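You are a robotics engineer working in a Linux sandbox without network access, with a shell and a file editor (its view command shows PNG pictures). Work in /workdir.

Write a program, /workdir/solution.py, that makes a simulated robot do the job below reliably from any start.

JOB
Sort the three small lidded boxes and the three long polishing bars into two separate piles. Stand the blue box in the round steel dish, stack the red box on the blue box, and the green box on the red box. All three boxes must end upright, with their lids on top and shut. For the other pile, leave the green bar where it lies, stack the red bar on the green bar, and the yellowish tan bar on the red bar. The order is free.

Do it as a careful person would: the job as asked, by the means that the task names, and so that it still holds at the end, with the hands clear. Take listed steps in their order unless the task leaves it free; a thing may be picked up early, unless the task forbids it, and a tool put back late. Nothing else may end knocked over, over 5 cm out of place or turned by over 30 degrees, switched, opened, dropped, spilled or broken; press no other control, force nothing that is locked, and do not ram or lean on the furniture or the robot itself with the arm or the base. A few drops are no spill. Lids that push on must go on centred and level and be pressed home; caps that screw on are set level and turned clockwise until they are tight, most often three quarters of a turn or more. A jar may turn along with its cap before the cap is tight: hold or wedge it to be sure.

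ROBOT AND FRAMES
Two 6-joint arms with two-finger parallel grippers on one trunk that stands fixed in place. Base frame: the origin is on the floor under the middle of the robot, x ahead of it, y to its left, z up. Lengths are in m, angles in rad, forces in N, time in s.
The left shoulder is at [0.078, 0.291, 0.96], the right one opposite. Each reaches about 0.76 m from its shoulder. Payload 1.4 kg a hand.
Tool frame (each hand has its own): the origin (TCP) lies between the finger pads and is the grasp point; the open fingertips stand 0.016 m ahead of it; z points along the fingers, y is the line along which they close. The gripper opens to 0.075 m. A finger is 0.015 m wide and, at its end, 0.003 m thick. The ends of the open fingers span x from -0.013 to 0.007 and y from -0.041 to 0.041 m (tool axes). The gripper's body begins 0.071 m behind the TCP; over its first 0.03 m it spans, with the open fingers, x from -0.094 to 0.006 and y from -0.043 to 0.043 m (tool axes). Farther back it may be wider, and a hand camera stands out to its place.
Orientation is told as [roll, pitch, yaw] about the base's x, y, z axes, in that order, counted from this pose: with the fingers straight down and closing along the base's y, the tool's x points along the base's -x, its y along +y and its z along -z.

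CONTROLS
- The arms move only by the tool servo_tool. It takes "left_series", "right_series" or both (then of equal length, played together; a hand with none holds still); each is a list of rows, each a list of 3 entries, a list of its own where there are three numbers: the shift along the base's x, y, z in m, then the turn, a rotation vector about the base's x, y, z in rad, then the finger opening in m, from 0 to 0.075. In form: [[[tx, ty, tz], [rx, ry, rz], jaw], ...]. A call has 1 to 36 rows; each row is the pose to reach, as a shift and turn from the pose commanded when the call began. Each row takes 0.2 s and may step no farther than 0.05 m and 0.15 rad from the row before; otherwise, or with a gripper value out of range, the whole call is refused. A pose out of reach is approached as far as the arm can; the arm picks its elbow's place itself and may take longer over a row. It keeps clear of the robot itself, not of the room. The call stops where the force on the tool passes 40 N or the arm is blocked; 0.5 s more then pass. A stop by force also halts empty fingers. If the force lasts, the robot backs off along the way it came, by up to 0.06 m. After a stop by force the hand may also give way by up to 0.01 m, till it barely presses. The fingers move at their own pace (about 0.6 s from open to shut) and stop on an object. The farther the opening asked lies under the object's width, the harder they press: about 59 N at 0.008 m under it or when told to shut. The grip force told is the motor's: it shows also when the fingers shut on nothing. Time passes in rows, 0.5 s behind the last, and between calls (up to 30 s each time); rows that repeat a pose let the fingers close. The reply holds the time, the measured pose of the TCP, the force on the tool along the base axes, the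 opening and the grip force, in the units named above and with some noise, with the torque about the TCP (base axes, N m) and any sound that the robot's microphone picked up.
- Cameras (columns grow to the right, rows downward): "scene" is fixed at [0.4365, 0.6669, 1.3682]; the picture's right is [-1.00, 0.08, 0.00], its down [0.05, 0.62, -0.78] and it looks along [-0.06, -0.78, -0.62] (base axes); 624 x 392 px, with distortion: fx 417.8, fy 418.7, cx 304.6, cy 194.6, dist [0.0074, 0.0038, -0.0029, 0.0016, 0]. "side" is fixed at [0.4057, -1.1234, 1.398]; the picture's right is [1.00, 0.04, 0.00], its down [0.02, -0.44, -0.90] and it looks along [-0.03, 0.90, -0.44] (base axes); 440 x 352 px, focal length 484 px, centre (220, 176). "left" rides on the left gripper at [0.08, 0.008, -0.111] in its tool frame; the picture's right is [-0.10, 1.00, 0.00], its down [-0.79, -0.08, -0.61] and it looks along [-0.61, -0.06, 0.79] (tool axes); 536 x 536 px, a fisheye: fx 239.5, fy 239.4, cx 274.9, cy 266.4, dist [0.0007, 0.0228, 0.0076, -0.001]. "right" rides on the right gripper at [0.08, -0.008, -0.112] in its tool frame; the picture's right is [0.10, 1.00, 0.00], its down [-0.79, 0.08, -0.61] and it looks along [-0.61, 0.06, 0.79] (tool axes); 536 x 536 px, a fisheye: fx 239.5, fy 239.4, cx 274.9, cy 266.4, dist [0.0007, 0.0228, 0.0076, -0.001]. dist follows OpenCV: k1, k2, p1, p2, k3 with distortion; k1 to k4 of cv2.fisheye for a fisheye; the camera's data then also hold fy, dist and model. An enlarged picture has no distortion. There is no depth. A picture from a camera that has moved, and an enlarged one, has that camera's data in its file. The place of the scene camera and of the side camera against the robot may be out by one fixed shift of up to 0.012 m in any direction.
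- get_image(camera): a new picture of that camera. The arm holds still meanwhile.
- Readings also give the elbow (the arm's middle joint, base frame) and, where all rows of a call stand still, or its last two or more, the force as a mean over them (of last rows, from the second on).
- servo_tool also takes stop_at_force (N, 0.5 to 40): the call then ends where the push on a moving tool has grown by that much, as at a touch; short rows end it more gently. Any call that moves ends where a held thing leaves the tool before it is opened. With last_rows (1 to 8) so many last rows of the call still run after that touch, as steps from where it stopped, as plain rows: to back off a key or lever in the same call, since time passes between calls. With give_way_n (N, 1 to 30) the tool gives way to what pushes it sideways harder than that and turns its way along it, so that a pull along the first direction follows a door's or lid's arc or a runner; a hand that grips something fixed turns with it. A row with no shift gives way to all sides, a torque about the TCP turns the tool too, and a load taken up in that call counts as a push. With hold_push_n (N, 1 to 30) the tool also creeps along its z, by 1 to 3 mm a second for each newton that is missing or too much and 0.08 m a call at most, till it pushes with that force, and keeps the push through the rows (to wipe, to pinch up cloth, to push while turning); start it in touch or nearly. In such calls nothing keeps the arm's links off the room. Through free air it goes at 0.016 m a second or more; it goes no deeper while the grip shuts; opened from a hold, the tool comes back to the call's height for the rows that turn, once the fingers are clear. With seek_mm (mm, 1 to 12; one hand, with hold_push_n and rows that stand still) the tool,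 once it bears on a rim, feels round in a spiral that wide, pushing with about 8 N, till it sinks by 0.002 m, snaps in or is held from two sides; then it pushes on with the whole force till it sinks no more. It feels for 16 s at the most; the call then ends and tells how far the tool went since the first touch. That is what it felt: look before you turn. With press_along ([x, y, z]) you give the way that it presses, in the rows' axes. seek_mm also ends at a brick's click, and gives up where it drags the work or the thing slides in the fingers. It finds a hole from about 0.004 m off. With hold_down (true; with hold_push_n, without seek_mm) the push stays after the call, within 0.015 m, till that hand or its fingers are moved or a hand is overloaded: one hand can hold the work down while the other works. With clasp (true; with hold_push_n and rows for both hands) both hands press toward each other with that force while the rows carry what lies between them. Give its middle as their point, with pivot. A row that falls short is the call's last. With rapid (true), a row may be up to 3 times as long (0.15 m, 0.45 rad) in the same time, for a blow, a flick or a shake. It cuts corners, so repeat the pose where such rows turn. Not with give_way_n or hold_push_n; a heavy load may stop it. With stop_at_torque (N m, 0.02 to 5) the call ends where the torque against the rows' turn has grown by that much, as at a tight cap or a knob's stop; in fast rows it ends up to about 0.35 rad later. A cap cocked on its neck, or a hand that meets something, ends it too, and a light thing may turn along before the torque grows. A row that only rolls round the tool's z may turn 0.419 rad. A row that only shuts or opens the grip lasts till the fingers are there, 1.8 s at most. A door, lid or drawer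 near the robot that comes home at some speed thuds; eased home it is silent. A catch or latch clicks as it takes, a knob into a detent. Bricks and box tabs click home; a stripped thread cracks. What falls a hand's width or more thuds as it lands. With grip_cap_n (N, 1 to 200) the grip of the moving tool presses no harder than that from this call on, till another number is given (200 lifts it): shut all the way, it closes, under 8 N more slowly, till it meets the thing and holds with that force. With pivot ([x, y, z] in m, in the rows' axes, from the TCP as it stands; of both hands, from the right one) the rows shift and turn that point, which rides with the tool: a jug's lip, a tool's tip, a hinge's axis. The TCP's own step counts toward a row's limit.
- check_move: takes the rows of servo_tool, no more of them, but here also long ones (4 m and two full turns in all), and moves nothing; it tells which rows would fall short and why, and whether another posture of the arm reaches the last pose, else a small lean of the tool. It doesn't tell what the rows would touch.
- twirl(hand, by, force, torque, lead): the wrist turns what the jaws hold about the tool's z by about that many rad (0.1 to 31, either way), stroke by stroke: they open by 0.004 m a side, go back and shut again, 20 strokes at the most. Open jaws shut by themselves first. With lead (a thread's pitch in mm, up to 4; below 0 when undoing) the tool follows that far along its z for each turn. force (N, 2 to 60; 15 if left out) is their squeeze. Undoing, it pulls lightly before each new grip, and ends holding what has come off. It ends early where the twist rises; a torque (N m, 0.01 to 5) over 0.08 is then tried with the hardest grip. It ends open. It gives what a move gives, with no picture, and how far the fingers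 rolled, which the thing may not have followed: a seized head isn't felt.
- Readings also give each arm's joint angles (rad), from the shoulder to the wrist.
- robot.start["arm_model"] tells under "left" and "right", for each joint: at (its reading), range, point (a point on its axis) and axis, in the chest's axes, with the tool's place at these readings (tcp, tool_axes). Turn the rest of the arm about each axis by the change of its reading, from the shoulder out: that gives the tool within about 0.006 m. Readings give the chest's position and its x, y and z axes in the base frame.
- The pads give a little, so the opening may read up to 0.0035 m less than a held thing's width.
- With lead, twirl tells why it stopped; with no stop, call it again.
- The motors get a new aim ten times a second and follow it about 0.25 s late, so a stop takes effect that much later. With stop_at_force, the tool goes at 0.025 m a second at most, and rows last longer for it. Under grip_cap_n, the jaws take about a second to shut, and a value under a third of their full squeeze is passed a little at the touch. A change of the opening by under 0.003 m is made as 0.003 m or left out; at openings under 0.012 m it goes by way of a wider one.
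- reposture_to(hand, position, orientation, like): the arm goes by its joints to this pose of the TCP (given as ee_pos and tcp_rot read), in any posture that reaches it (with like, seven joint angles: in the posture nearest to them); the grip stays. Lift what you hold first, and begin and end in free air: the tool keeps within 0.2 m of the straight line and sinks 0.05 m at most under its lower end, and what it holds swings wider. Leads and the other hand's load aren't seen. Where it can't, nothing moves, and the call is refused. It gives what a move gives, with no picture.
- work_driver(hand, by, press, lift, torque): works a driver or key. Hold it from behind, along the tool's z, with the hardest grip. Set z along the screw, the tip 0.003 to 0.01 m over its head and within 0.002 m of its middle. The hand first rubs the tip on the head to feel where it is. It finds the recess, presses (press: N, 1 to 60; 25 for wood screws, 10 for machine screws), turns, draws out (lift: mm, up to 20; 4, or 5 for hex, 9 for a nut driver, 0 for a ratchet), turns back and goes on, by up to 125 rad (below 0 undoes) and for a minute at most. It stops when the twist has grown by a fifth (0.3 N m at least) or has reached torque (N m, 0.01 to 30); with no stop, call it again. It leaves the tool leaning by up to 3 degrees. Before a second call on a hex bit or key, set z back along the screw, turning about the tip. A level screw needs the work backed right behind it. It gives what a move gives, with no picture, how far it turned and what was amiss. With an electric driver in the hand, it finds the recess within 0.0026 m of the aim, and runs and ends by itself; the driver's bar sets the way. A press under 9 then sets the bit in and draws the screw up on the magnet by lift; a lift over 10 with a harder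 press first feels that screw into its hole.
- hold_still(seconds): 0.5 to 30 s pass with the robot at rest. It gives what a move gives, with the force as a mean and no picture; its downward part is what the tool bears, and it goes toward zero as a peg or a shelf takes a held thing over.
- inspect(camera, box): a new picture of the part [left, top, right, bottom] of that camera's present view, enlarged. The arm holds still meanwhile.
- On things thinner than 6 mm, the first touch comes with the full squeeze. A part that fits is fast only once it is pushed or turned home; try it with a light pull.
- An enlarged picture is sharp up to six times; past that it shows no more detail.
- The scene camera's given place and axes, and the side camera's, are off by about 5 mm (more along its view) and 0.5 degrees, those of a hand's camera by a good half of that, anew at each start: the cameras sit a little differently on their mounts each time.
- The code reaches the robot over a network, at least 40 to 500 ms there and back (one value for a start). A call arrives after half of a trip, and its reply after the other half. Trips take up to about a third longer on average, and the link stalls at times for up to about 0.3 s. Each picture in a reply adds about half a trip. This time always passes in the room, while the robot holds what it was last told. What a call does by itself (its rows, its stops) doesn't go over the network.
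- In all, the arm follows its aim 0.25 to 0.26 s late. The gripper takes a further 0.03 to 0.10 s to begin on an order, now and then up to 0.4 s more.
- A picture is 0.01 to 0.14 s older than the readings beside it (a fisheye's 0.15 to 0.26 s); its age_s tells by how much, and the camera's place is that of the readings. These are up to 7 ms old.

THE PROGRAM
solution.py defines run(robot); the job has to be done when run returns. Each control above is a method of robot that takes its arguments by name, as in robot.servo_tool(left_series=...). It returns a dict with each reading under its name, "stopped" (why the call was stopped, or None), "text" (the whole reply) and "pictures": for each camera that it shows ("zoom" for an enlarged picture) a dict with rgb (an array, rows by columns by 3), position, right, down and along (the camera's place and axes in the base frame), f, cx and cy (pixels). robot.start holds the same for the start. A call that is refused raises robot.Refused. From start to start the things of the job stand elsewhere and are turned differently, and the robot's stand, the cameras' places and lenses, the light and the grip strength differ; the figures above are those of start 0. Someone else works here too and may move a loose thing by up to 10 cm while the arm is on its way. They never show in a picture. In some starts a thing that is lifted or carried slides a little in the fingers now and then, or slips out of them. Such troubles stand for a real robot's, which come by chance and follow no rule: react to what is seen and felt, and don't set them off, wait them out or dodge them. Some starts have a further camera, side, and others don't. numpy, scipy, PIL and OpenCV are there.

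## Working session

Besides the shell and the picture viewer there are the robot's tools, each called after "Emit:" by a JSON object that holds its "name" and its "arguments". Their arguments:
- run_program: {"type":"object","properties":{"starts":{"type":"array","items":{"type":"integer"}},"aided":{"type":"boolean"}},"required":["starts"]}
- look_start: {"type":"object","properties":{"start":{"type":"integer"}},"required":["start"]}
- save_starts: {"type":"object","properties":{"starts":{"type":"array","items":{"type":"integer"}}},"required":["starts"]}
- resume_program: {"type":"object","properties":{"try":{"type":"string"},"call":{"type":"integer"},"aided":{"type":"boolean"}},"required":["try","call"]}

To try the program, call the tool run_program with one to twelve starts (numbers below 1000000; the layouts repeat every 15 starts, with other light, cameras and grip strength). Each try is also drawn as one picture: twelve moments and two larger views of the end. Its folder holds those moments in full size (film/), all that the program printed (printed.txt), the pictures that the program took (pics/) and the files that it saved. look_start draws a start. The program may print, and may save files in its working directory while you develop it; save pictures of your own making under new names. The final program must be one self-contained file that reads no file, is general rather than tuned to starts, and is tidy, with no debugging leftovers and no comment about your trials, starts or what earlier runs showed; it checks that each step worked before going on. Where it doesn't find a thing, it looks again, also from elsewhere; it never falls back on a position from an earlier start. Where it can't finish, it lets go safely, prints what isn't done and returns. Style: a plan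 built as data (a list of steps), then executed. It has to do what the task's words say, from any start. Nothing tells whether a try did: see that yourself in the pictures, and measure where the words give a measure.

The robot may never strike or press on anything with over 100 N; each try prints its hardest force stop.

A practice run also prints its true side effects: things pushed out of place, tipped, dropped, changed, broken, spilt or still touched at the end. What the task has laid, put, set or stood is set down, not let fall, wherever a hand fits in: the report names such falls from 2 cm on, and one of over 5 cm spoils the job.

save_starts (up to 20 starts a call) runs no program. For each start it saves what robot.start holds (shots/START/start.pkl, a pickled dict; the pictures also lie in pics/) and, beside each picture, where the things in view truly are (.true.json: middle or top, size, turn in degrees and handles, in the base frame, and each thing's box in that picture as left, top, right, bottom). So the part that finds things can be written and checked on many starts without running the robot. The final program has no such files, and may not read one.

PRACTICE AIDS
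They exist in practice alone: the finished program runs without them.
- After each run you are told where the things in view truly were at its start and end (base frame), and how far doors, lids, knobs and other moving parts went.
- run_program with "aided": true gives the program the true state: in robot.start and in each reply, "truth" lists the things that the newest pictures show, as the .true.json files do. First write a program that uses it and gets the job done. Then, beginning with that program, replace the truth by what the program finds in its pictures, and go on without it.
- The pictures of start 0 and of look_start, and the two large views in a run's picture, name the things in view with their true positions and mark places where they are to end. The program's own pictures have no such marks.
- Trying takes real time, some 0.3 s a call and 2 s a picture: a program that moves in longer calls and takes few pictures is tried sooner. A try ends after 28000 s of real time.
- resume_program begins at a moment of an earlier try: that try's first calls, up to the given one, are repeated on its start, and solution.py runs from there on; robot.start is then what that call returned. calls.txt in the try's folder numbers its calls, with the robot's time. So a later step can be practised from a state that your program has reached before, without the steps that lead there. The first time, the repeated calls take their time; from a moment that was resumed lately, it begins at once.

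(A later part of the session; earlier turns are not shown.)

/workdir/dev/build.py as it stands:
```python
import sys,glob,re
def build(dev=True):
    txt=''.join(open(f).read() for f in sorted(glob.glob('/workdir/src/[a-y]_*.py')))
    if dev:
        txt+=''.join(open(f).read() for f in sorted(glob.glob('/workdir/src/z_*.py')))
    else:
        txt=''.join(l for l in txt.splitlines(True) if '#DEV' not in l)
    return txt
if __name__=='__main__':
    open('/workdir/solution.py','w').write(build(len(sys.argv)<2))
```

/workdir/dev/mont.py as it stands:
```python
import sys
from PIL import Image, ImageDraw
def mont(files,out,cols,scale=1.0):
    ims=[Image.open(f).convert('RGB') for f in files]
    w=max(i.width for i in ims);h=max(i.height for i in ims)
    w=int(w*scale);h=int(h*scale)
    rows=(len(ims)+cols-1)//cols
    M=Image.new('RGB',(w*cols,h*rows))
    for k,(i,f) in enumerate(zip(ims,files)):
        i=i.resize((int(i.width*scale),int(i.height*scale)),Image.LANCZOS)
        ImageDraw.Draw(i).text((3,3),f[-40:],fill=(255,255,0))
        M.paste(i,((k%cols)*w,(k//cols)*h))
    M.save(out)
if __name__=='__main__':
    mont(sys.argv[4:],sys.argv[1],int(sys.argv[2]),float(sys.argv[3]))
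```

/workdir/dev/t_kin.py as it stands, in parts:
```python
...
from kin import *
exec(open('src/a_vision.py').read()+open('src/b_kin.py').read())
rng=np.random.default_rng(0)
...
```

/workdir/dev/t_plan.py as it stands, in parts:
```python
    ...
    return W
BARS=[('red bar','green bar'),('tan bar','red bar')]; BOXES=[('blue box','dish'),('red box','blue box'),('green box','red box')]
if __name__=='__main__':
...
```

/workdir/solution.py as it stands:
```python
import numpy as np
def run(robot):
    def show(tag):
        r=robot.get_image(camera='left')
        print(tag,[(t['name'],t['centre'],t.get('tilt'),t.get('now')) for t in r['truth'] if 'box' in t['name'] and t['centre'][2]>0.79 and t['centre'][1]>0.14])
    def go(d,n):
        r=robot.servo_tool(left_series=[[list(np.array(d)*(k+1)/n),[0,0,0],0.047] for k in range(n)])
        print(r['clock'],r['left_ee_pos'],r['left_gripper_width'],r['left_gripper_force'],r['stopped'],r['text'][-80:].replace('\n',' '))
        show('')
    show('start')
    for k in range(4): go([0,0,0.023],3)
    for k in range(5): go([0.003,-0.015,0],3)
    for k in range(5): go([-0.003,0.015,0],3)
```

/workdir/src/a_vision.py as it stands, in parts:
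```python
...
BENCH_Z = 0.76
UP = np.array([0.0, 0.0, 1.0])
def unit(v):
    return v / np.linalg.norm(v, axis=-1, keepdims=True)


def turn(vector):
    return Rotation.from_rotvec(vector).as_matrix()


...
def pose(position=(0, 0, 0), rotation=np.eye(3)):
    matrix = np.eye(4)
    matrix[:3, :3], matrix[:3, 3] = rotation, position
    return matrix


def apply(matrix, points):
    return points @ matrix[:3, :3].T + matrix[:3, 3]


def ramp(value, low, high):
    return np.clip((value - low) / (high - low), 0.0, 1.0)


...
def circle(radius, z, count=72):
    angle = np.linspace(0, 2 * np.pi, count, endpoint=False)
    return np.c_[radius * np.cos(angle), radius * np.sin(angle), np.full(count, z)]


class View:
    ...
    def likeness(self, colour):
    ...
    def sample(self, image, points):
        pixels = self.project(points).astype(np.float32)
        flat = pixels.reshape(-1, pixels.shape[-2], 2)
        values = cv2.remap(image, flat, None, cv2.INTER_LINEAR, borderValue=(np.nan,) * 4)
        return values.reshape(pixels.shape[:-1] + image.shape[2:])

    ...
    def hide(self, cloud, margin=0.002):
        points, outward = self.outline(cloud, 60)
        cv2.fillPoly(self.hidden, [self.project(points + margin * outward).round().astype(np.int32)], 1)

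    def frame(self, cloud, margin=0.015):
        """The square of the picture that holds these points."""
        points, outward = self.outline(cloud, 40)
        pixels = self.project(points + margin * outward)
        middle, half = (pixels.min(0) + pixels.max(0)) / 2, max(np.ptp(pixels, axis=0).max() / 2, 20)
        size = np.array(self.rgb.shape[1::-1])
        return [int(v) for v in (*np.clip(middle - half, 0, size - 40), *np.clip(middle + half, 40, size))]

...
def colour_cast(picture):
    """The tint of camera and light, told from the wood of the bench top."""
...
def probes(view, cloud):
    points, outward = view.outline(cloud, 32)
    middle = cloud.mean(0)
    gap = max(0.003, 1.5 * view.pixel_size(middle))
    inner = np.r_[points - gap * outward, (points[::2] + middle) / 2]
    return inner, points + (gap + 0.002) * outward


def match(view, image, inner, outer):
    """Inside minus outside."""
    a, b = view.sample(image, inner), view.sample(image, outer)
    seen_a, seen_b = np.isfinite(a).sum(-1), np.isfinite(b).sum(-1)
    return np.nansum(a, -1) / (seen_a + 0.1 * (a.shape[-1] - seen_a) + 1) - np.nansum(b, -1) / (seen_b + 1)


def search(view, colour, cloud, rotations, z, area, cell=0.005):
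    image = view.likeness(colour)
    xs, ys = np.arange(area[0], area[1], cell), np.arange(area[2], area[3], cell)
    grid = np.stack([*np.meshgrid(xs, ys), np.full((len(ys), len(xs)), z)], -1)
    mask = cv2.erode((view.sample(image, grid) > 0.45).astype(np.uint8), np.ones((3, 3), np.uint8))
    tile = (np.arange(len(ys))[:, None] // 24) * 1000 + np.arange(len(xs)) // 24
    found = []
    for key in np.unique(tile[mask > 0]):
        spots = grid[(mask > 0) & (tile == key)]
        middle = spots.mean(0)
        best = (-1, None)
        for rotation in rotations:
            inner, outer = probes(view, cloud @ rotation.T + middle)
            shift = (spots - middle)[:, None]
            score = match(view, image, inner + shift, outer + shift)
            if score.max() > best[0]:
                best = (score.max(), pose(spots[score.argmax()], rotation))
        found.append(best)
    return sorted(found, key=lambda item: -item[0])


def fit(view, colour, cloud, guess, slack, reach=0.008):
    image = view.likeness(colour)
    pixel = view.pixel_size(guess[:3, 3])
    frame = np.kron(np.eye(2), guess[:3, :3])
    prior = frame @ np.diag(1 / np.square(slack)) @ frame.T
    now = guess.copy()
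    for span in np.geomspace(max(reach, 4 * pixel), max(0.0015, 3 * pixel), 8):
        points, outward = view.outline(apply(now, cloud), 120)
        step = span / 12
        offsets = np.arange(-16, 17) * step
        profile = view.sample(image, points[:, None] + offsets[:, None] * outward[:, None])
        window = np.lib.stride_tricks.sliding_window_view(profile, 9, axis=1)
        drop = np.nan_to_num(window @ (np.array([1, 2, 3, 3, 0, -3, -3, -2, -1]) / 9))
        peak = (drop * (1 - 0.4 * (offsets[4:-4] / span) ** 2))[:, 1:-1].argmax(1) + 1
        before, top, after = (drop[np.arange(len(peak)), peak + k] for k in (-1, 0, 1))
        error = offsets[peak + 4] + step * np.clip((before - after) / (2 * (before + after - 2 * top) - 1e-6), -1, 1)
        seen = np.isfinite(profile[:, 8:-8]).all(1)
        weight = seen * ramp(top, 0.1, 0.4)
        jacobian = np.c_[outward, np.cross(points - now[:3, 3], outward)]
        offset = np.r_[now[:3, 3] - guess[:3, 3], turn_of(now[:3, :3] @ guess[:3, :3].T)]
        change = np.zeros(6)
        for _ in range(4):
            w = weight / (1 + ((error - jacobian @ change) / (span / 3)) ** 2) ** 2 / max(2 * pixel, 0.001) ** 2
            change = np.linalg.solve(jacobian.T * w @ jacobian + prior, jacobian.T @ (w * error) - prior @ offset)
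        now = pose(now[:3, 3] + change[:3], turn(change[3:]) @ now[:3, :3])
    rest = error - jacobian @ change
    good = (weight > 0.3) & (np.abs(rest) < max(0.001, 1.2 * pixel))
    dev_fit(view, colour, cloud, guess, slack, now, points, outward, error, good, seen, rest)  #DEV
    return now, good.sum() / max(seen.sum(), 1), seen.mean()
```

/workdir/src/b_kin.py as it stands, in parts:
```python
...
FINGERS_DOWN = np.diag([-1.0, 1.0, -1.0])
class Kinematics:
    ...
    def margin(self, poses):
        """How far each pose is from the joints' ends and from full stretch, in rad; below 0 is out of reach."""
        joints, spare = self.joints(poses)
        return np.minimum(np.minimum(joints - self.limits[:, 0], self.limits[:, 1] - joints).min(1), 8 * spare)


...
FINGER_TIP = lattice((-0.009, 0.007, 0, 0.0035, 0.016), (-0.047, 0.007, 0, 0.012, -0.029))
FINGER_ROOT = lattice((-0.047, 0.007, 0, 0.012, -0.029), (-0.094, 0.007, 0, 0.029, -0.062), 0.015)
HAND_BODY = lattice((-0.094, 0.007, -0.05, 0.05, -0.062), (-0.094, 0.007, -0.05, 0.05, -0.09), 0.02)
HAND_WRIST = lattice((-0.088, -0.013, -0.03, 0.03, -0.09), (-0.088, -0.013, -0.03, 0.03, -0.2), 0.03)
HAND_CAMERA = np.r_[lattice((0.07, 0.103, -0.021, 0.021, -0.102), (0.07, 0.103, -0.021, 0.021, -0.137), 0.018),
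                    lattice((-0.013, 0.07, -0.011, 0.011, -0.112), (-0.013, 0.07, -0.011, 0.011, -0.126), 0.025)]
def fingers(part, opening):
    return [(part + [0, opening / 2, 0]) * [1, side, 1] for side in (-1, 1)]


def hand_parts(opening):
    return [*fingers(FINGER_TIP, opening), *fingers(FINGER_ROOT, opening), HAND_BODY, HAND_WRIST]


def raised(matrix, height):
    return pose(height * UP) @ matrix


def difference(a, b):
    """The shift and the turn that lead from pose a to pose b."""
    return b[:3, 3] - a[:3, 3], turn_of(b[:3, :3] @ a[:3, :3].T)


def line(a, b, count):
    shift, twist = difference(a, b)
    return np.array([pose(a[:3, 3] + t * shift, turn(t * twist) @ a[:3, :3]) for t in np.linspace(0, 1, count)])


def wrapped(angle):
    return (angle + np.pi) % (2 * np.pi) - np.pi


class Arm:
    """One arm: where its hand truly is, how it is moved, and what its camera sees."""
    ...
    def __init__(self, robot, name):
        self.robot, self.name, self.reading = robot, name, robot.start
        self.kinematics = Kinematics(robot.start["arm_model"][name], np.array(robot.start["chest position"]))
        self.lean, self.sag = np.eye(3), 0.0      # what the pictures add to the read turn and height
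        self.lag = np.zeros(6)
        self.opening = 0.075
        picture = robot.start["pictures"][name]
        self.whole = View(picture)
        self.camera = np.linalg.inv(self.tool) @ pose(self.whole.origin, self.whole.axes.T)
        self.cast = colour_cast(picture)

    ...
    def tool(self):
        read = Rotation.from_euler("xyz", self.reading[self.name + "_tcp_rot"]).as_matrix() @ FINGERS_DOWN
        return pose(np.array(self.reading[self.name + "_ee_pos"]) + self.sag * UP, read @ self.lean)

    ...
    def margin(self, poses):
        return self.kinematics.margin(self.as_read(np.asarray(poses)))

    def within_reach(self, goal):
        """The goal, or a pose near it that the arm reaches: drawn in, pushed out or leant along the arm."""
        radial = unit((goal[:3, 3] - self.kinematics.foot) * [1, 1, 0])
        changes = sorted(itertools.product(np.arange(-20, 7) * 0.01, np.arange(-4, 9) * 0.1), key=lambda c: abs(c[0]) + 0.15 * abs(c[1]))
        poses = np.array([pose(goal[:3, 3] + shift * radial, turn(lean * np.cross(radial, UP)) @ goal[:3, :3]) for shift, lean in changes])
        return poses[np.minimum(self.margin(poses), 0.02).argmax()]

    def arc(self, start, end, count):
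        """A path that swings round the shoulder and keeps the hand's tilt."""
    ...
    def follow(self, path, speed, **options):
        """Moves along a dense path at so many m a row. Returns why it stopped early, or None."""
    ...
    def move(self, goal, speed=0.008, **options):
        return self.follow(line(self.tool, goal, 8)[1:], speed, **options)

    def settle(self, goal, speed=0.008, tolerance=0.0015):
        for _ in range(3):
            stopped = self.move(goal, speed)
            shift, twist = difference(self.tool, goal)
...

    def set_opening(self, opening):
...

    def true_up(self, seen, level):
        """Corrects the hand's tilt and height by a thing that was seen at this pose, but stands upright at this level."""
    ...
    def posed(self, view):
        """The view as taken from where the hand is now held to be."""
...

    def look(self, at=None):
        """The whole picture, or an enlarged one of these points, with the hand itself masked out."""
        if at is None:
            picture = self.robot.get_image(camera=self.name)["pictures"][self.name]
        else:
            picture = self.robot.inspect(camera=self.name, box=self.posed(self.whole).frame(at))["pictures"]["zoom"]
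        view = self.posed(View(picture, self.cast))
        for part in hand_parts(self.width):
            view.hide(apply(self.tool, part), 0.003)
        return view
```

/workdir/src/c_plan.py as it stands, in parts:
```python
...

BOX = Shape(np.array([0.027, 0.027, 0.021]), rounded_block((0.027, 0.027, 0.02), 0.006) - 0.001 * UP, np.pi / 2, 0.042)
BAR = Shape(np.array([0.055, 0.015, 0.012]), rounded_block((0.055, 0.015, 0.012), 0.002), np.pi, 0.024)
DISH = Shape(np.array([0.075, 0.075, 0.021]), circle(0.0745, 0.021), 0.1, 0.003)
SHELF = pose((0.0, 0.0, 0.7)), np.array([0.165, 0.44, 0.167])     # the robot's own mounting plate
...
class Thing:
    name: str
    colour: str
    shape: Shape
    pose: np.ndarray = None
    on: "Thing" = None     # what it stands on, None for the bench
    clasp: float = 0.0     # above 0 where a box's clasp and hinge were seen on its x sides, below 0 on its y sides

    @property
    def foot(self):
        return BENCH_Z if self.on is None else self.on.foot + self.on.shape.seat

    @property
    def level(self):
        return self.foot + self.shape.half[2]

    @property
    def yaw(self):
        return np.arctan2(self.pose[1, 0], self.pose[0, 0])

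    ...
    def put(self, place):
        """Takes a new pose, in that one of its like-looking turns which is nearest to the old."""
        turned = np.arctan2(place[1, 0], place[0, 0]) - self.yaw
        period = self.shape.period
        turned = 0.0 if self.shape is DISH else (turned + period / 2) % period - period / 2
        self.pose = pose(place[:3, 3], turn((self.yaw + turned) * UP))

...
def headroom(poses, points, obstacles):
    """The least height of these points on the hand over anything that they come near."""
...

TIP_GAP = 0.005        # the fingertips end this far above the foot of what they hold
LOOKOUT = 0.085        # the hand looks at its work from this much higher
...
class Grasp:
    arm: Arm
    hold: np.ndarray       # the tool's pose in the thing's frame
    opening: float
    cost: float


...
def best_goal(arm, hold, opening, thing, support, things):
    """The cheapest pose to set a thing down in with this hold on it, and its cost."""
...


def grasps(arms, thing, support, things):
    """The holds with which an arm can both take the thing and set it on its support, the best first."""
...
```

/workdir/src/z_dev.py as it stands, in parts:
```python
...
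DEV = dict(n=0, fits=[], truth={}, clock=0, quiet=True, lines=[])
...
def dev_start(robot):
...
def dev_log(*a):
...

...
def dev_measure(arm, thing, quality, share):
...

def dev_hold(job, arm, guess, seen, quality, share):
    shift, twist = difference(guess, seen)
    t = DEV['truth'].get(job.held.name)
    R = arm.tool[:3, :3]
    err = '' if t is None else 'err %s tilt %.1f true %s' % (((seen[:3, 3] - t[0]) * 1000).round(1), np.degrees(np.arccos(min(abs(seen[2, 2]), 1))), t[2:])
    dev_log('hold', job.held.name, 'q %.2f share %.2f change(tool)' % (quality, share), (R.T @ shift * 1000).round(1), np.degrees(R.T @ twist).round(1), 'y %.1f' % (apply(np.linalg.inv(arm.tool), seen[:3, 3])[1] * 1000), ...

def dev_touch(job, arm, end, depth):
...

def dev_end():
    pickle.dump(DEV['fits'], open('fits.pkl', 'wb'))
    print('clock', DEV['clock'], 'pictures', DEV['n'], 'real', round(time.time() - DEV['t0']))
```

Emit:
{"name": "resume_program", "arguments": {"try": "runs/010_start4", "call": 162, "aided": true}}

```text
start 4: the program ran to its end; ended at 271 s after 29 calls; force stops 0; side effects: ring box is still touched; ring box lid is still touched; picture: runs/011_start4/film.png
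truly, at the start (base frame, m): ring box middle [0.343, 0.034, 0.77], turned -59.0 degrees; steel parts dish middle [0.53, 0.125, 0.781], turned -3.0 degrees; ring box middle [0.391, 0.153, 0.77], turned -82.0 degrees; blue ring box lid middle [0.343, 0.034, 0.791], turned to -0.0 degrees (shut 0.0, open 95.0); ring box middle [0.508, 0.266, 0.77], turned 18.0 degrees; red ring box lid middle [0.391, 0.153, 0.791], turned to -0.0 degrees (shut 0.0, open 95.0); red rouge bar middle [0.38, -0.05, 0.772], turned 90.0 degrees; green compound bar middle [0.538, -0.053, 0.772], turned -67.0 degrees; new tan compound bar middle [0.355, -0.115, 0.772], turned 111.0 degrees; green ring box lid middle [0.508, 0.266, 0.791], turned to -0.0 degrees (shut 0.0, open 95.0); mid-size patterned cast silver ring middle [0.62, 0.328, 0.77], turned 174.0 degrees; small cast silver signet ring middle [0.616, 0.366, 0.768], turned -119.0 degrees; casting dish middle [0.635, 0.35, 0.769], turned 94.0 degrees; small narrow plain cast silver ring middle [0.654, 0.318, 0.768], turned -27.0 degrees; mid-size cast silver signet ring middle [0.653, 0.351, 0.769], turned 40.0 degrees; large wide plain cast silver ring middle [0.648, 0.383, 0.769], turned 107.0 degrees
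truly, at the end (base frame, m): ring box middle [0.535, 0.123, 0.784], turned -76.0 degrees; steel parts dish middle [0.53, 0.125, 0.781], turned -3.0 degrees; ring box middle [0.538, 0.124, 0.821], turned -75.0 degrees; blue ring box lid middle [0.535, 0.123, 0.805], turned to -0.0 degrees (shut 0.0, open 95.0); ring box middle [0.513, 0.259, 0.869], turned 18.0 degrees; red ring box lid middle [0.537, 0.124, 0.842], turned to -0.0 degrees (shut 0.0, open 95.0); red rouge bar middle [0.538, -0.052, 0.796], turned 113.0 degrees; green compound bar middle [0.538, -0.053, 0.772], turned -67.0 degrees; new tan compound bar middle [0.537, -0.053, 0.82], turned 114.0 degrees; green ring box lid middle [0.51, 0.265, 0.891], turned to 2.5 degrees (shut 0.0, open 95.0); mid-size patterned cast silver ring middle [0.62, 0.328, 0.77], turned 174.0 degrees; small cast silver signet ring middle [0.616, 0.366, 0.768], turned -119.0 degrees; small narrow plain cast silver ring middle [0.654, 0.318, 0.768], turned -27.0 degrees; casting dish middle [0.635, 0.35, 0.769], turned 94.0 degrees; mid-size cast silver signet ring middle [0.653, 0.351, 0.769], turned 40.0 degrees; large wide plain cast silver ring middle [0.648, 0.383, 0.769], turned 107.0 degrees
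truly, parts that move: blue ring box lid turns from 0 (shut) to 95 (open) degrees: -0 at the start, -0 to -0 on the way, -0 at the end; red ring box lid turns from 0 (shut) to 95 (open) degrees: -0 at the start, -0 to 0.1 on the way, -0 at the end; green ring box lid turns from 0 (shut) to 95 (open) degrees: -0 at the start, -0 to 2.5 on the way, 2.5 at the end; outlet switch turns from -12 (shut) to 12 (open) degrees: 12 at the start, 12 to 12 on the way, 12 at the end; sanding spindle turns from 0 (shut) to 360 (open) degrees: 0 at the start, 0 to 0 on the way, 0 at the end
.0, 0.0, 0.0], [0.0, 1.0, 0.0], [0.0, 0.0, 1.0]]
 [('ring box', [0.51, 0.261, 0.866], 19, None), ('green ring box lid', [0.507, 0.268, 0.888], None, 2.5)]
258.1 [0.5087, 0.2495, 0.8951] 0.0533 53.1 None 0.0, -0.0, 0.96] chest axes: [[1.0, 0.0, 0.0], [0.0, 1.0, 0.0], [0.0, 0.0, 1.0]]
 [('ring box', [0.511, 0.246, 0.87], 19, None), ('green ring box lid', [0.508, 0.253, 0.891], None, 2.5)]
259.6 [0.5123, 0.2347, 0.8983] 0.0533 53.3 None 0.0, -0.0, 0.96] chest axes: [[1.0, 0.0, 0.0], [0.0, 1.0, 0.0], [0.0, 0.0, 1.0]]
 [('ring box', [0.514, 0.231, 0.873], 19, None), ('green ring box lid', [0.511, 0.238, 0.895], None, 2.5)]
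261.1 [0.5161, 0.22, 0.9036] 0.0533 53.2 None 0.0, -0.0, 0.96] chest axes: [[1.0, 0.0, 0.0], [0.0, 1.0, 0.0], [0.0, 0.0, 1.0]]
 [('ring box', [0.518, 0.216, 0.879], 19, None), ('green ring box lid', [0.515, 0.223, 0.9], None, 2.5)]
262.6 [0.5185, 0.2048, 0.9034] 0.0533 53.4 None 0.0, -0.0, 0.96] chest axes: [[1.0, 0.0, 0.0], [0.0, 1.0, 0.0], [0.0, 0.0, 1.0]]
 [('ring box', [0.521, 0.201, 0.879], 19, None), ('green ring box lid', [0.518, 0.208, 0.9], None, 2.5)]
263.9 [0.5213, 0.1895, 0.9043] 0.0533 53.5 None 0.0, -0.0, 0.96] chest axes: [[1.0, 0.0, 0.0], [0.0, 1.0, 0.0], [0.0, 0.0, 1.0]]
 [('ring box', [0.524, 0.185, 0.88], 19, None), ('green ring box lid', [0.521, 0.192, 0.901], None, 2.5)]
265.4 [0.5226, 0.2021, 0.9019] 0.0533 52.7 None 0.0, -0.0, 0.96] chest axes: [[1.0, 0.0, 0.0], [0.0, 1.0, 0.0], [0.0, 0.0, 1.0]]
 [('ring box', [0.525, 0.196, 0.877], 19, None), ('green ring box lid', [0.522, 0.203, 0.898], None, 2.5)]
266.8 [0.5202, 0.2176, 0.8955] 0.0533 53.5 None 0.0, -0.0, 0.96] chest axes: [[1.0, 0.0, 0.0], [0.0, 1.0, 0.0], [0.0, 0.0, 1.0]]
 [('ring box', [0.522, 0.212, 0.87], 18, None), ('green ring box lid', [0.519, 0.219, 0.892], None, 2.5)]
268.2 [0.5175, 0.2344, 0.8948] 0.0533 53.2 None 0.0, -0.0, 0.96] chest axes: [[1.0, 0.0, 0.0], [0.0, 1.0, 0.0], [0.0, 0.0, 1.0]]
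 [('ring box', [0.519, 0.229, 0.87], 18, None), ('green ring box lid', [0.516, 0.235, 0.891], None, 2.5)]
269.7 [0.5145, 0.2479, 0.8951] 0.0533 53.5 None 0.0, -0.0, 0.96] chest axes: [[1.0, 0.0, 0.0], [0.0, 1.0, 0.0], [0.0, 0.0, 1.0]]
 [('ring box', [0.517, 0.243, 0.87], 18, None), ('green ring box lid', [0.514, 0.25, 0.891], None, 2.5)]
271.1 [0.511, 0.2636, 0.895] 0.0533 53.8 None 0.0, -0.0, 0.96] chest axes: [[1.0, 0.0, 0.0], [0.0, 1.0, 0.0], [0.0, 0.0, 1.0]]
 [('ring box', [0.513, 0.259, 0.869], 18, None), ('green ring box lid', [0.51, 0.265, 0.891], None, 2.5)]
```

```bash
cd /workdir && cut -c1-170 runs/011_start4/printed.txt | head -12; ls runs/011_start4/pics | grep png; python dev/mont.py view/a.png 3 0.9 $(ls runs/011_start4/pics/*left.png | sed -n '2p;4p;7p')
```

```text
start [('green ring box lid', [0.507, 0.265, 0.811], None, -0.0)]
252.5 [0.5063, 0.2643, 0.8228] 0.0542 1.1 None 0.0, -0.0, 0.96] chest axes: [[1.0, 0.0, 0.0], [0.0, 1.0, 0.0], [0.0, 0.0, 1.0]]
 [('ring box', [0.508, 0.261, 0.797], 19, None), ('green ring box lid', [0.505, 0.268, 0.818], None, 2.5)]
253.9 [0.5067, 0.2641, 0.8462] 0.0533 53.1 None 0.0, -0.0, 0.96] chest axes: [[1.0, 0.0, 0.0], [0.0, 1.0, 0.0], [0.0, 0.0, 1.0]]
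 [('ring box', [0.509, 0.261, 0.821], 19, None), ('green ring box lid', [0.506, 0.268, 0.842], None, 2.5)]
255.3 [0.5068, 0.2641, 0.8687] 0.0533 53.2 None 0.0, -0.0, 0.96] chest axes: [[1.0, 0.0, 0.0], [0.0, 1.0, 0.0], [0.0, 0.0, 1.0]]
 [('ring box', [0.509, 0.261, 0.843], 19, None), ('green ring box lid', [0.506, 0.268, 0.864], None, 2.5)]
256.7 [0.5083, 0.264, 0.8919] 0.0533 53.1 None 0.0, -0.0, 0.96] chest axes: [[1.0, 0.0, 0.0], [0.0, 1.0, 0.0], [0.0, 0.0, 1.0]]
 [('ring box', [0.51, 0.261, 0.866], 19, None), ('green ring box lid', [0.507, 0.268, 0.888], None, 2.5)]
258.1 [0.5087, 0.2495, 0.8951] 0.0533 53.1 None 0.0, -0.0, 0.96] chest axes: [[1.0, 0.0, 0.0], [0.0, 1.0, 0.0], [0.0, 0.0, 1.0]]
 [('ring box', [0.511, 0.246, 0.87], 19, None), ('green ring box lid', [0.508, 0.253, 0.891], None, 2.5)]
259.6 [0.5123, 0.2347, 0.8983] 0.0533 53.3 None 0.0, -0.0, 0.96] chest axes: [[1.0, 0.0, 0.0], [0.0, 1.0, 0.0], [0.0, 0.0, 1.0]]
193_zoom.png
194_left.png
196_left.png
198_left.png
200_left.png
203_left.png
205_left.png
207_left.png
209_left.png
211_left.png
213_left.png
215_left.png
217_left.png
219_left.png
221_left.png
224_left.png
```

View /workdir/view/a.png

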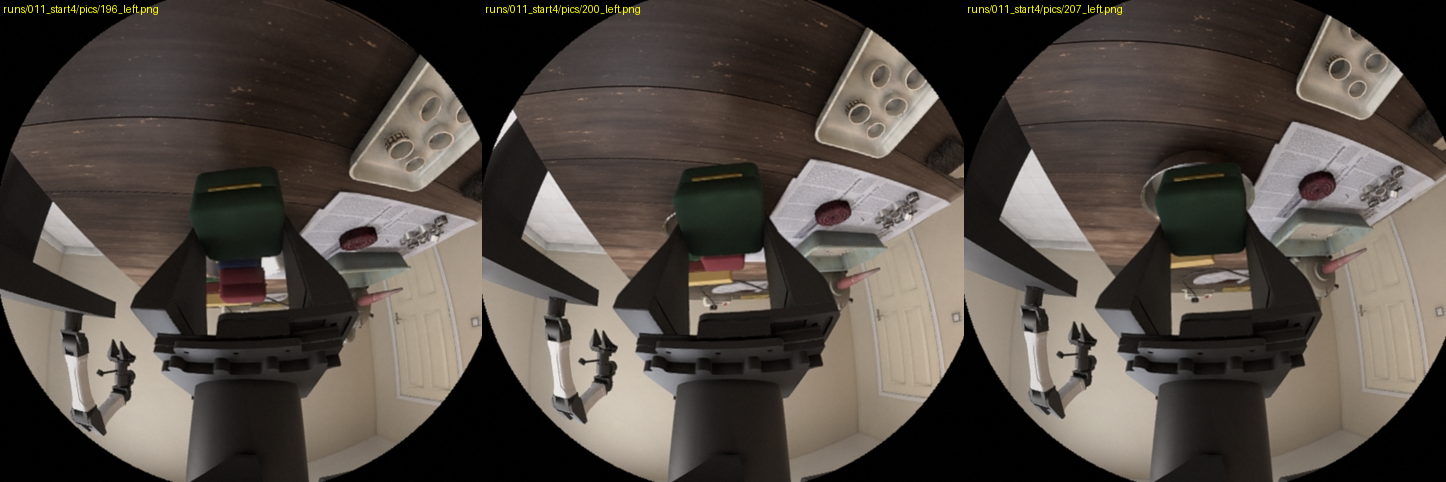

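```bash
cd /workdir && python - <<'EOF'
p='src/c_plan.py'; s=open(p).read()
s=s.replace("np.pi / 2, 0.042)","np.pi / 2, 0.037)").replace("circle(0.0745, 0.021), 0.1, 0.003)","circle(0.0745, 0.021), 0.1, 0.014)")
s=s.replace("TIP_GAP = 0.005 ","TIP_GAP = 0.004 ")
open(p,'w').write(s)
p='src/a_vision.py'; s=open(p).read()
s=s.replace('''    mask = cv2.erode((view.sample(image, grid) > 0.45).astype(np.uint8), np.ones((3, 3), np.uint8))
''','''    mask = cv2.erode((view.sample(np.nan_to_num(image, nan=1), grid) > 0.45).astype(np.uint8), np.ones((3, 3), np.uint8))
''')
s=s.replace("np.abs(rest) < max(0.001, 1.2 * pixel))","np.abs(rest) < max(0.0008, 1.2 * pixel))")
s=s.replace("def frame(self, cloud, margin=0.015):","def frame(self, cloud, margin=0.02):")
open(p,'w').write(s)
p='src/b_kin.py'; s=open(p).read()
a=s.index('    def look(self')
s=s[:a]+'''    def look(self, at=None):
        """The whole picture, or an enlarged one of these points."""
        if at is None:
            picture = self.robot.get_image(camera=self.name)["pictures"][self.name]
        else:
            picture = self.robot.inspect(camera=self.name, box=self.posed(self.whole).frame(at))["pictures"]["zoom"]
        return self.posed(View(picture, self.cast))

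    def hide_in(self, view, behind=None):
        """Masks the hand in its own picture, but not a finger that these points lie in front of."""
        reach = np.array([1.0, 1.0])
        if behind is not None:
            across = apply(np.linalg.inv(self.tool), behind)[:, 1]
            reach = np.array([-across.min(), across.max()])
        parts = [HAND_BODY, HAND_WRIST]
        for part in (FINGER_TIP, FINGER_ROOT):
            parts += [finger for finger, out in zip(fingers(part, self.width), reach) if out > self.width / 2 + 0.004]
        for part in parts:
            view.hide(apply(self.tool, part), 0.003)
'''
open(p,'w').write(s)
EOF
cat > src/d_job.py <<'EOF'


# ---------------------------------------------------------------- finding things in pictures

WORK_AREA = (0.18, 0.74, -0.54, 0.52)      # least and greatest x and y of the bench within reach


def edge_map(thing):
    return "bright" if thing.shape is DISH else thing.colour


def around(place, reach):
    x, y = place[:2, 3]
    return x - reach, x + reach, y - reach, y + reach


def apart(a, b):
    """The distance between two poses, seen from above."""
    return np.linalg.norm(a[:2, 3] - b[:2, 3])


def candidates(view, thing, area):
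    """Where the picture shows a thing like this one standing at its level: (score, fitted pose, level pose), best first."""
    shape = thing.shape
    rotations = [turn(a * UP) for a in np.arange(0, shape.period, 0.2)]
    found = []
    for _, guess in search(view, thing.colour, shape.cloud, rotations, thing.level, area, 0.008 if shape is DISH else 0.005)[:5]:
        seen, quality, share = fit(view, edge_map(thing), shape.cloud, guess, [0.01, 0.01, 0.005, 0.03, 0.03, 0.2])
        filled = match(view, view.likeness(thing.colour), *(p[None] for p in probes(view, apply(seen, shape.cloud))))[0]
        filled = ramp(filled, 0.05, 0.4) if shape is DISH else filled
        found.append((filled * quality * ramp(share, 0.1, 0.4), seen, guess))
    return sorted(found, key=lambda item: -item[0])


def clasp_evidence(view, box):
    """Above 0 if the box's brass shows on its x sides or is missing on its y sides, below 0 the other way round."""
    patch = np.stack(np.meshgrid(0.028, np.linspace(-0.005, 0.005, 9), np.linspace(-0.008, 0.01, 19)), -1)[:, 0]
    evidence = 0.0
    for quarter in range(4):
        side = box.pose @ pose(rotation=turn(quarter * np.pi / 2 * UP))
        facing = unit(view.origin - apply(side, patch[4, 9])) @ side[:3, 0]
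        brass = view.sample(view.likeness("brass"), apply(side, patch))
        if facing > 0.15 and np.isfinite(brass).all():
            evidence += (-1) ** quarter * (3.0 if brass.mean(0).max() > 0.5 else -facing)
    return evidence


# ---------------------------------------------------------------- the job

THINGS = [("dish", "steel", DISH), ("blue box", "blue", BOX), ("red box", "red", BOX), ("green box", "green", BOX),
          ("green bar", "green", BAR), ("red bar", "red", BAR), ("tan bar", "yellow", BAR)]

PLAN = [
    {"stack": "red bar", "on": "green bar"},
    {"stack": "tan bar", "on": "red bar"},
    {"stack": "blue box", "on": "dish"},
    {"stack": "red box", "on": "blue box"},
    {"stack": "green box", "on": "red box"},
]

TRIES = 6              # for each step
GRIP = 0.007           # the fingers are told to close this much farther than a thing is wide


class Trouble(Exception):
    """A step did not go as planned."""


@dataclass
class Load:
    thing: Thing
    hold: np.ndarray       # the tool's pose in the thing's frame
    first_hold: np.ndarray
    taken_at: np.ndarray   # the tool's pose when it gripped
    taken_from: Thing


class Job:
    def __init__(self, robot):
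        self.robot = robot
        self.arms = [Arm(robot, "left"), Arm(robot, "right")]
        self.arm = None        # the one that is at work; the other is parked
        self.load = None
        self.things = {name: Thing(name, colour, shape) for name, colour, shape in THINGS}

    @property
    def standing(self):
        return [t for t in self.things.values() if t.pose is not None and not (self.load and t is self.load.thing)]

    def bears(self, thing):
        return any(other.on is thing for other in self.standing)

    def forget(self, thing):
        for other in self.things.values():
            if other.on is thing:
                self.forget(other)
        thing.pose, thing.on, thing.clasp, thing.measured = None, None, 0.0, False

    # ---- seeing

    def overviews(self):
        """Pictures of the bench: from the fixed cameras with the arms parked, then from the hands at several places."""
        self.use(None)
        corners = np.array(list(itertools.product(WORK_AREA[:2], WORK_AREA[2:], (BENCH_Z, BENCH_Z + 0.05))))
        for camera in ("scene", "side"):
            whole = self.robot.start["pictures"].get(camera)
            if whole is not None:
                picture = self.robot.inspect(camera=camera, box=View(whole).frame(corners, 0))["pictures"]["zoom"]
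                yield View(picture, colour_cast(whole))
        for y in (0.3, 0.1, -0.1, -0.3):
            self.look_down_on(pose((0.5, y, BENCH_Z + 0.12)))
            yield self.whole_view()

    def survey(self):
        """Finds roughly where the things stand that are not known."""
        for view in self.overviews():
            for thing in self.things.values():
                if thing.pose is None:
                    taken = thing.mistaken + [t.pose for t in self.standing if t.colour == thing.colour]
                    found = [c for c in candidates(view, thing, WORK_AREA) if all(apart(c[2], p) > 0.04 for p in taken)]
                    dev_log("survey", thing.name, [(round(f[0], 2), f[1][:2, 3].round(3)) for f in found[:3]])  #DEV
                    if found and found[0][0] > 0.2:
                        thing.pose = found[0][2]
            if len(self.standing) == len(self.things):
                break

    def load_cloud(self):
        return apply(self.arm.tool @ np.linalg.inv(self.load.hold), self.load.thing.shape.cloud)

    def whole_view(self):
        view = self.arm.look()
        self.arm.hide_in(view)
        if self.load:
            view.hide(self.load_cloud())
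        return view

    def locate(self, thing):
        """Searches the hand's whole picture for the thing, measures it, and brings its neighbours up to date."""
        view = self.whole_view()
        found = candidates(view, thing, around(thing.pose, 0.16))
        dev_log("locate", thing.name, [(round(f[0], 2), f[1][:2, 3].round(3)) for f in found[:3]])  #DEV
        guesses = [seen for score, seen, _ in found[:2] if score > 0.2] + [thing.pose]
        if not any(self.measure(thing, guess) for guess in guesses):
            return False
        self.arm.posed(view)
        for other in self.standing:
            if other is not thing and not self.bears(other) and apart(other.pose, thing.pose) < 0.2:
                found = candidates(view, other, around(other.pose, 0.06 if other.measured else 0.08))
                dev_log("  neighbour", other.name, [(round(f[0], 2), f[1][:2, 3].round(3)) for f in found[:2]])  #DEV
                if found and found[0][0] > 0.45:
                    other.put(found[0][1])
        return True

    def measure(self, thing, guess, slack=(0.01, 0.01, 0.01, 0.06, 0.06, 0.15)):
        """Fits a standing thing to an enlarged picture, and corrects the hand's pose by it."""
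        arm, cloud = self.arm, apply(guess, thing.shape.cloud)
        view = arm.look(np.r_[cloud, self.load_cloud()] if self.load else cloud)
        if self.load:
            self.watch_load(view)
            view.hide(self.load_cloud())
        arm.hide_in(view, cloud)
        seen, quality, share = fit(view, edge_map(thing), thing.shape.cloud, guess, slack)
        if quality < 0.55 or share < 0.15 or seen[2, 2] < np.cos(0.17) or abs(arm.sag + thing.level - seen[2, 3]) > 0.02:
            dev_log("measure failed", thing.name, quality, share, seen[2, 2], seen[2, 3] - thing.level)  #DEV
            return False
        thing.put(arm.true_up(seen, thing.level))
        thing.measured = True
        if thing.shape is BOX:
            thing.clasp += clasp_evidence(arm.posed(view), thing)
        dev_measure(arm, thing, quality, share)  #DEV
        return True

    def watch_load(self, view=None):
        """Checks by the fingers and by a picture that the load is still held well, and notes how."""
        arm, load, thing = self.arm, self.load, self.load.thing
        if not self.gripping():
            raise Trouble(f"the {thing.name} is not between the fingers")
        view = view or arm.look(self.load_cloud())
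        guess = arm.tool @ np.linalg.inv(load.hold)
        seen, quality, share = fit(view, thing.colour, thing.shape.cloud, guess, [0.005, 0.005, 0.005, 0.1, 0.1, 0.1])
        dev_hold(self, arm, guess, seen, quality, share)  #DEV
        hold = np.linalg.inv(seen) @ arm.tool
        shift, twist = difference(load.first_hold, hold)
        if quality < 0.75 or np.hypot(shift[0], shift[2]) > 0.007 or np.linalg.norm(twist) > 0.17:
            raise Trouble(f"the {thing.name} slid in the fingers")
        load.hold = hold

    def gripping(self):
        return -0.0045 < self.arm.width - 2 * self.load.thing.shape.half[1] < 0.01

    # ---- moving

    def go(self, goal, speed=0.008, tolerance=0.0015):
        """Moves straight to a pose."""
        self.checked(self.arm.settle(goal, speed, tolerance))

    def checked(self, stopped):
        if stopped:
            raise Trouble(f"the arm was stopped: {stopped}")

    def travel(self, goal, watch=True):
        """Goes up as little as will do, over to the goal and down to it, looking at the load on the way."""
        arm = self.arm
        start, points = arm.tool, np.concatenate([*hand_parts(arm.opening), HAND_CAMERA])
        if self.load:
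            hanging = self.load_cloud()[::5] - (0.012 if watch else 0.035) * UP
            points = np.r_[points, apply(np.linalg.inv(start), hanging)]
        best = (-np.inf, None)
        for height in np.arange(min(start[2, 3], goal[2, 3]), 1.08, 0.01):
            path = arm.arc(*(raised(end, max(height - end[2, 3], 0)) for end in (start, goal)), 25)
            merit = min(headroom(path, points, self.standing) - 0.02, 0) + 0.1 * min(arm.margin(path[1:-1]).min(), 0)
            if merit > best[0]:
                best = (merit, path)
            if merit >= 0:
                break
        path = best[1]
        dev_log("travel", arm.name, goal[:3, 3].round(3), "merit %.3f cruise %.3f" % (best[0], path[12][2, 3]))  #DEV
        watch = watch and self.load
        legs = np.array_split(path[1:], int(apart(start, goal) / 0.09) + 1 if watch else 1)
        if path[0][2, 3] > start[2, 3] + 0.005:
            legs.insert(0, line(start, path[0], 8)[1:])
        for leg in legs:
            self.checked(arm.follow(leg, 0.018 if self.load else 0.025))
            if watch and leg is not legs[-1]:
                self.watch_load()
        self.go(goal, 0.012, 0.006)

    def use(self, wanted):
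        """Parks all arms but this one."""
        for self.arm in self.arms:
            swing = turn(np.sign(self.arm.kinematics.foot[1]) * 1.3 * UP)
            place = pose([*(self.arm.kinematics.foot + swing @ [0.27, 0, 0])[:2], 0.97], swing @ FINGERS_DOWN)
            if self.arm is not wanted and apart(self.arm.tool, place) > 0.03:
                self.travel(place)
        self.arm = wanted

    def look_down_on(self, place):
        """Brings the nearer hand over a place."""
        self.use(min(self.arms, key=lambda arm: apart(pose(arm.kinematics.foot), place) - 0.05 * (arm is self.arm)))
        radial = place[:3, 3] - self.arm.kinematics.foot
        rotation = turn(np.arctan2(radial[1], radial[0]) * UP) @ turn([0, -0.35, 0]) @ FINGERS_DOWN
        self.travel(self.arm.within_reach(pose(place[:3, 3] + 0.1 * UP, rotation)))

    def visit(self, thing):
        self.look_down_on(thing.pose)
        if not self.locate(thing):
            self.missed(thing)

    def missed(self, thing):
        if not thing.measured:
            thing.mistaken.append(thing.pose)
        below = thing.on
        self.forget(thing)
        if below:
            below.measured = False
        raise Trouble(f"the {thing.name} is not where it was taken to be")

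    # ---- taking and setting down

    def choose(self, thing, support):
        options = grasps(self.arms, thing, support, self.standing)
        if not options:
            raise Trouble(f"no hand can take the {thing.name} to the {support.name}")

        def effort(grasp):
            twist = difference(grasp.arm.tool, thing.pose @ grasp.hold)[1]
            return grasp.cost + (0.1 * np.linalg.norm(twist) if grasp.arm is self.arm else 0.4)
        return min(options, key=effort)

    def close_in(self, thing, goal, slack):
        """Moves to a pose that depends on where the thing is, and looks again until the two agree."""
        for _ in range(3):
            self.go(goal())
            if not self.measure(thing, thing.pose, slack):
                raise Trouble(f"lost sight of the {thing.name}")
            shift, twist = difference(self.arm.tool, goal())
            dev_log("  off", (shift * 1000).round(1), np.degrees(twist).round(1))  #DEV
            if np.linalg.norm(shift) < 0.003 and np.linalg.norm(twist) < 0.06:
                return
        if np.linalg.norm(shift) > 0.008:
            raise Trouble(f"the hand does not come to rest at the {thing.name}")

    def take(self, thing, support):
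        grasp = self.choose(thing, support)
        for _ in range(4):
            self.use(grasp.arm)
            self.arm.opening = grasp.opening
            self.travel(self.arm.within_reach(raised(thing.pose @ grasp.hold, LOOKOUT)))
            if not self.locate(thing):
                self.missed(thing)
            grasp = self.choose(thing, support)
            shift, twist = difference(self.arm.tool, raised(thing.pose @ grasp.hold, LOOKOUT))
            dev_log("grasp", grasp.arm.name, "pitch %.0f cost %.2f clasp %.2f" % (np.degrees(np.arccos(-grasp.hold[2, 2])), grasp.cost, thing.clasp), shift.round(3), twist.round(2))  #DEV
            if grasp.arm is self.arm and np.linalg.norm(shift) < 0.05 and np.linalg.norm(twist) < 0.5:
                break
        else:
            raise Trouble(f"found no steady way to take the {thing.name}")
        arm, hover = self.arm, 2 * thing.shape.half[2] + 0.012
        arm.opening = grasp.opening
        self.go(raised(thing.pose @ grasp.hold, hover + 0.02), 0.015, 0.02)
        for height in (hover, 0.0):
            self.close_in(thing, lambda: raised(thing.pose @ grasp.hold, height), (0.005, 0.005, 0.005, 0.02, 0.02, 0.05))
        hold = np.linalg.inv(thing.pose) @ arm.tool
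        self.load, thing.on = Load(thing, hold, hold, arm.tool, thing.on), None
        arm.set_opening(2 * thing.shape.half[1] - GRIP)
        self.go(raised(arm.tool, 0.02), 0.006, 0.02)
        self.watch_load()
        arm.camera[1, 3] += self.load.hold[1, 3] if False else 0  #DEV

    def set_down(self, support):
        arm, load, thing = self.arm, self.load, self.load.thing
        opening = 2 * thing.shape.half[1] + 0.012
        rim = max(2 * support.shape.half[2] - support.shape.seat, 0)
        for _ in range(3):
            place, cost = best_goal(arm, load.hold, opening, thing, support, self.standing)
            if not np.isfinite(cost):
                raise Trouble(f"the {thing.name} cannot be set on the {support.name} as it is held")
            relative, before = np.linalg.inv(support.pose) @ place, support.pose
            lookout = raised(place @ load.hold, rim + 0.038)
            if thing.shape is BAR:
                lookout = pose(0.045 * lookout[:3, 1] * np.sign((arm.tool - lookout)[:3, 3] @ lookout[:3, 1])) @ lookout
            self.travel(arm.within_reach(lookout))
            if not self.locate(support):
                self.missed(support)
            if apart(before, support.pose) < 0.015 and abs(wrapped(difference(before, support.pose)[1][2])) < 0.15:
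                break

        def goal(height):
            return raised(support.pose @ relative @ load.hold, height)
        self.go(goal(rim + 0.03), 0.012, 0.02)
        self.close_in(support, lambda: goal(rim + 0.012), (0.004, 0.004, 0.004, 0.01, 0.01, 0.02))
        self.lower(goal(0))
        thing.pose, thing.on = support.pose @ relative, support
        self.let_go(opening)
        if not (self.measure(thing, thing.pose) or self.locate(thing)):
            self.missed(thing)
        dev_log("placed", thing.name, ((thing.pose - support.pose)[:3, 3] * 1000).round(1))  #DEV

    def lower(self, end):
        """Goes down to a pose and on, until what the hand holds bears on something."""
        aim = raised(end, -0.004)
        for _ in range(4):
            self.checked(self.arm.move(aim, 0.004))
            dev_touch(self, self.arm, end, (aim - end)[2, 3])  #DEV
            if self.arm.tool[2, 3] > aim[2, 3] + 0.002:
                return
            aim = raised(self.arm.tool, -0.004)

    def let_go(self, opening):
        self.arm.set_opening(opening)
        self.load = None
        self.go(raised(self.arm.tool, 0.045), 0.008, 0.02)
        self.go(self.arm.within_reach(raised(self.arm.tool, 0.02)), 0.012, 0.02)

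    def put_back(self):
        """Sets the load down where it was taken from, however it hangs in the fingers."""
        load, thing = self.load, self.load.thing
        if apart(self.arm.tool, load.taken_at) > 0.01:
            self.travel(self.arm.within_reach(raised(load.taken_at, 0.06)), watch=False)
            self.go(raised(load.taken_at, 0.05), 0.008, 0.003)
        self.checked(self.arm.move(raised(load.taken_at, 0.002), 0.004))
        thing.on = load.taken_from
        self.let_go(0.075)

    def recover(self):
        """Frees the hand after a step went wrong."""
        if self.load and self.gripping():
            try:
                self.put_back()
            except Trouble as trouble:
                print(f"While putting it back, {trouble}.")
        if self.load:
            lost, self.load = self.load.thing, None
            self.arm.set_opening(0.075)
            self.forget(lost)
            for thing in self.standing:
                thing.measured = False

    # ---- the steps

    def is_done(self, thing, support):
        if thing.on is not support:
            return False
        offset = apply(np.linalg.inv(support.pose), thing.pose[:3, 3])[:2]
        return np.all(np.abs(offset) < np.minimum(0.45 * support.shape.half[:2], 0.016))

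    def stack(self, thing, support):
        if thing.pose is None or support.pose is None:
            self.survey()
        for one in (thing, support):
            if one.pose is None:
                one.mistaken.clear()
                raise Trouble(f"the {one.name} is nowhere to be seen")
        if not support.measured:
            self.visit(support)
        self.take(thing, support)
        self.set_down(support)


def run(robot):
    dev_start(robot)  #DEV
    job = Job(robot)
    steps = [(job.things[step["stack"]], job.things[step["on"]]) for step in PLAN]
    tries = dict.fromkeys(steps, 0)

    def open_steps():
        return [step for step in steps if not job.is_done(*step)]

    while True:
        unplaced = [thing for thing, _ in open_steps()]
        due = [step for step in open_steps() if step[1] not in unplaced and tries[step] < TRIES]
        if not due:
            break
        step = due[0]
        tries[step] += 1
        try:
            job.stack(*step)
        except Trouble as trouble:
            print(f"Stacking the {step[0].name}: {trouble}.")
            dev_log("TROUBLE", trouble)  #DEV
            job.recover()
    job.use(None)
    for thing, support in open_steps():
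        print(f"Not done: the {thing.name} is not on the {support.name}.")
    dev_end()  #DEV
EOF
python - <<'EOF'
p='/workdir/src/c_plan.py'; s=open(p).read()
s=s.replace('''below 0 on its y sides

    @property
    def foot''','''below 0 on its y sides
    measured: bool = False     # whether its pose comes from a close look
    mistaken: list = field(default_factory=list)       # where something else was taken for it

    @property
    def foot''')
s=s.replace("self.pose = pose(place[:3, 3], turn((self.yaw + turned) * UP))","self.pose = pose([*place[:2, 3], self.level], turn((self.yaw + turned) * UP))")
open(p,'w').write(s)
p='/workdir/src/d_job.py'; s=open(p).read()
s=s.replace('''        arm.camera[1, 3] += self.load.hold[1, 3] if False else 0  #DEV
''','''        off_centre = np.linalg.inv(self.load.hold)[1, 3]       # a held thing is midway between the fingers
        arm.camera[1, 3] -= off_centre
        self.load.hold = self.load.first_hold = self.load.hold @ pose((0, off_centre, 0))
''')
open(p,'w').write(s)
p='/workdir/src/z_dev.py'; s=open(p).read()
s=s.replace("job.held.name","job.load.thing.name")
s=s.replace('''    print('clock',''','''    DEV['robot'].inspect(camera='scene', box=[120, 90, 400, 330])
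    print('clock',''')
open(p,'w').write(s)
EOF
python dev/build.py
```

```text
(no output)
```

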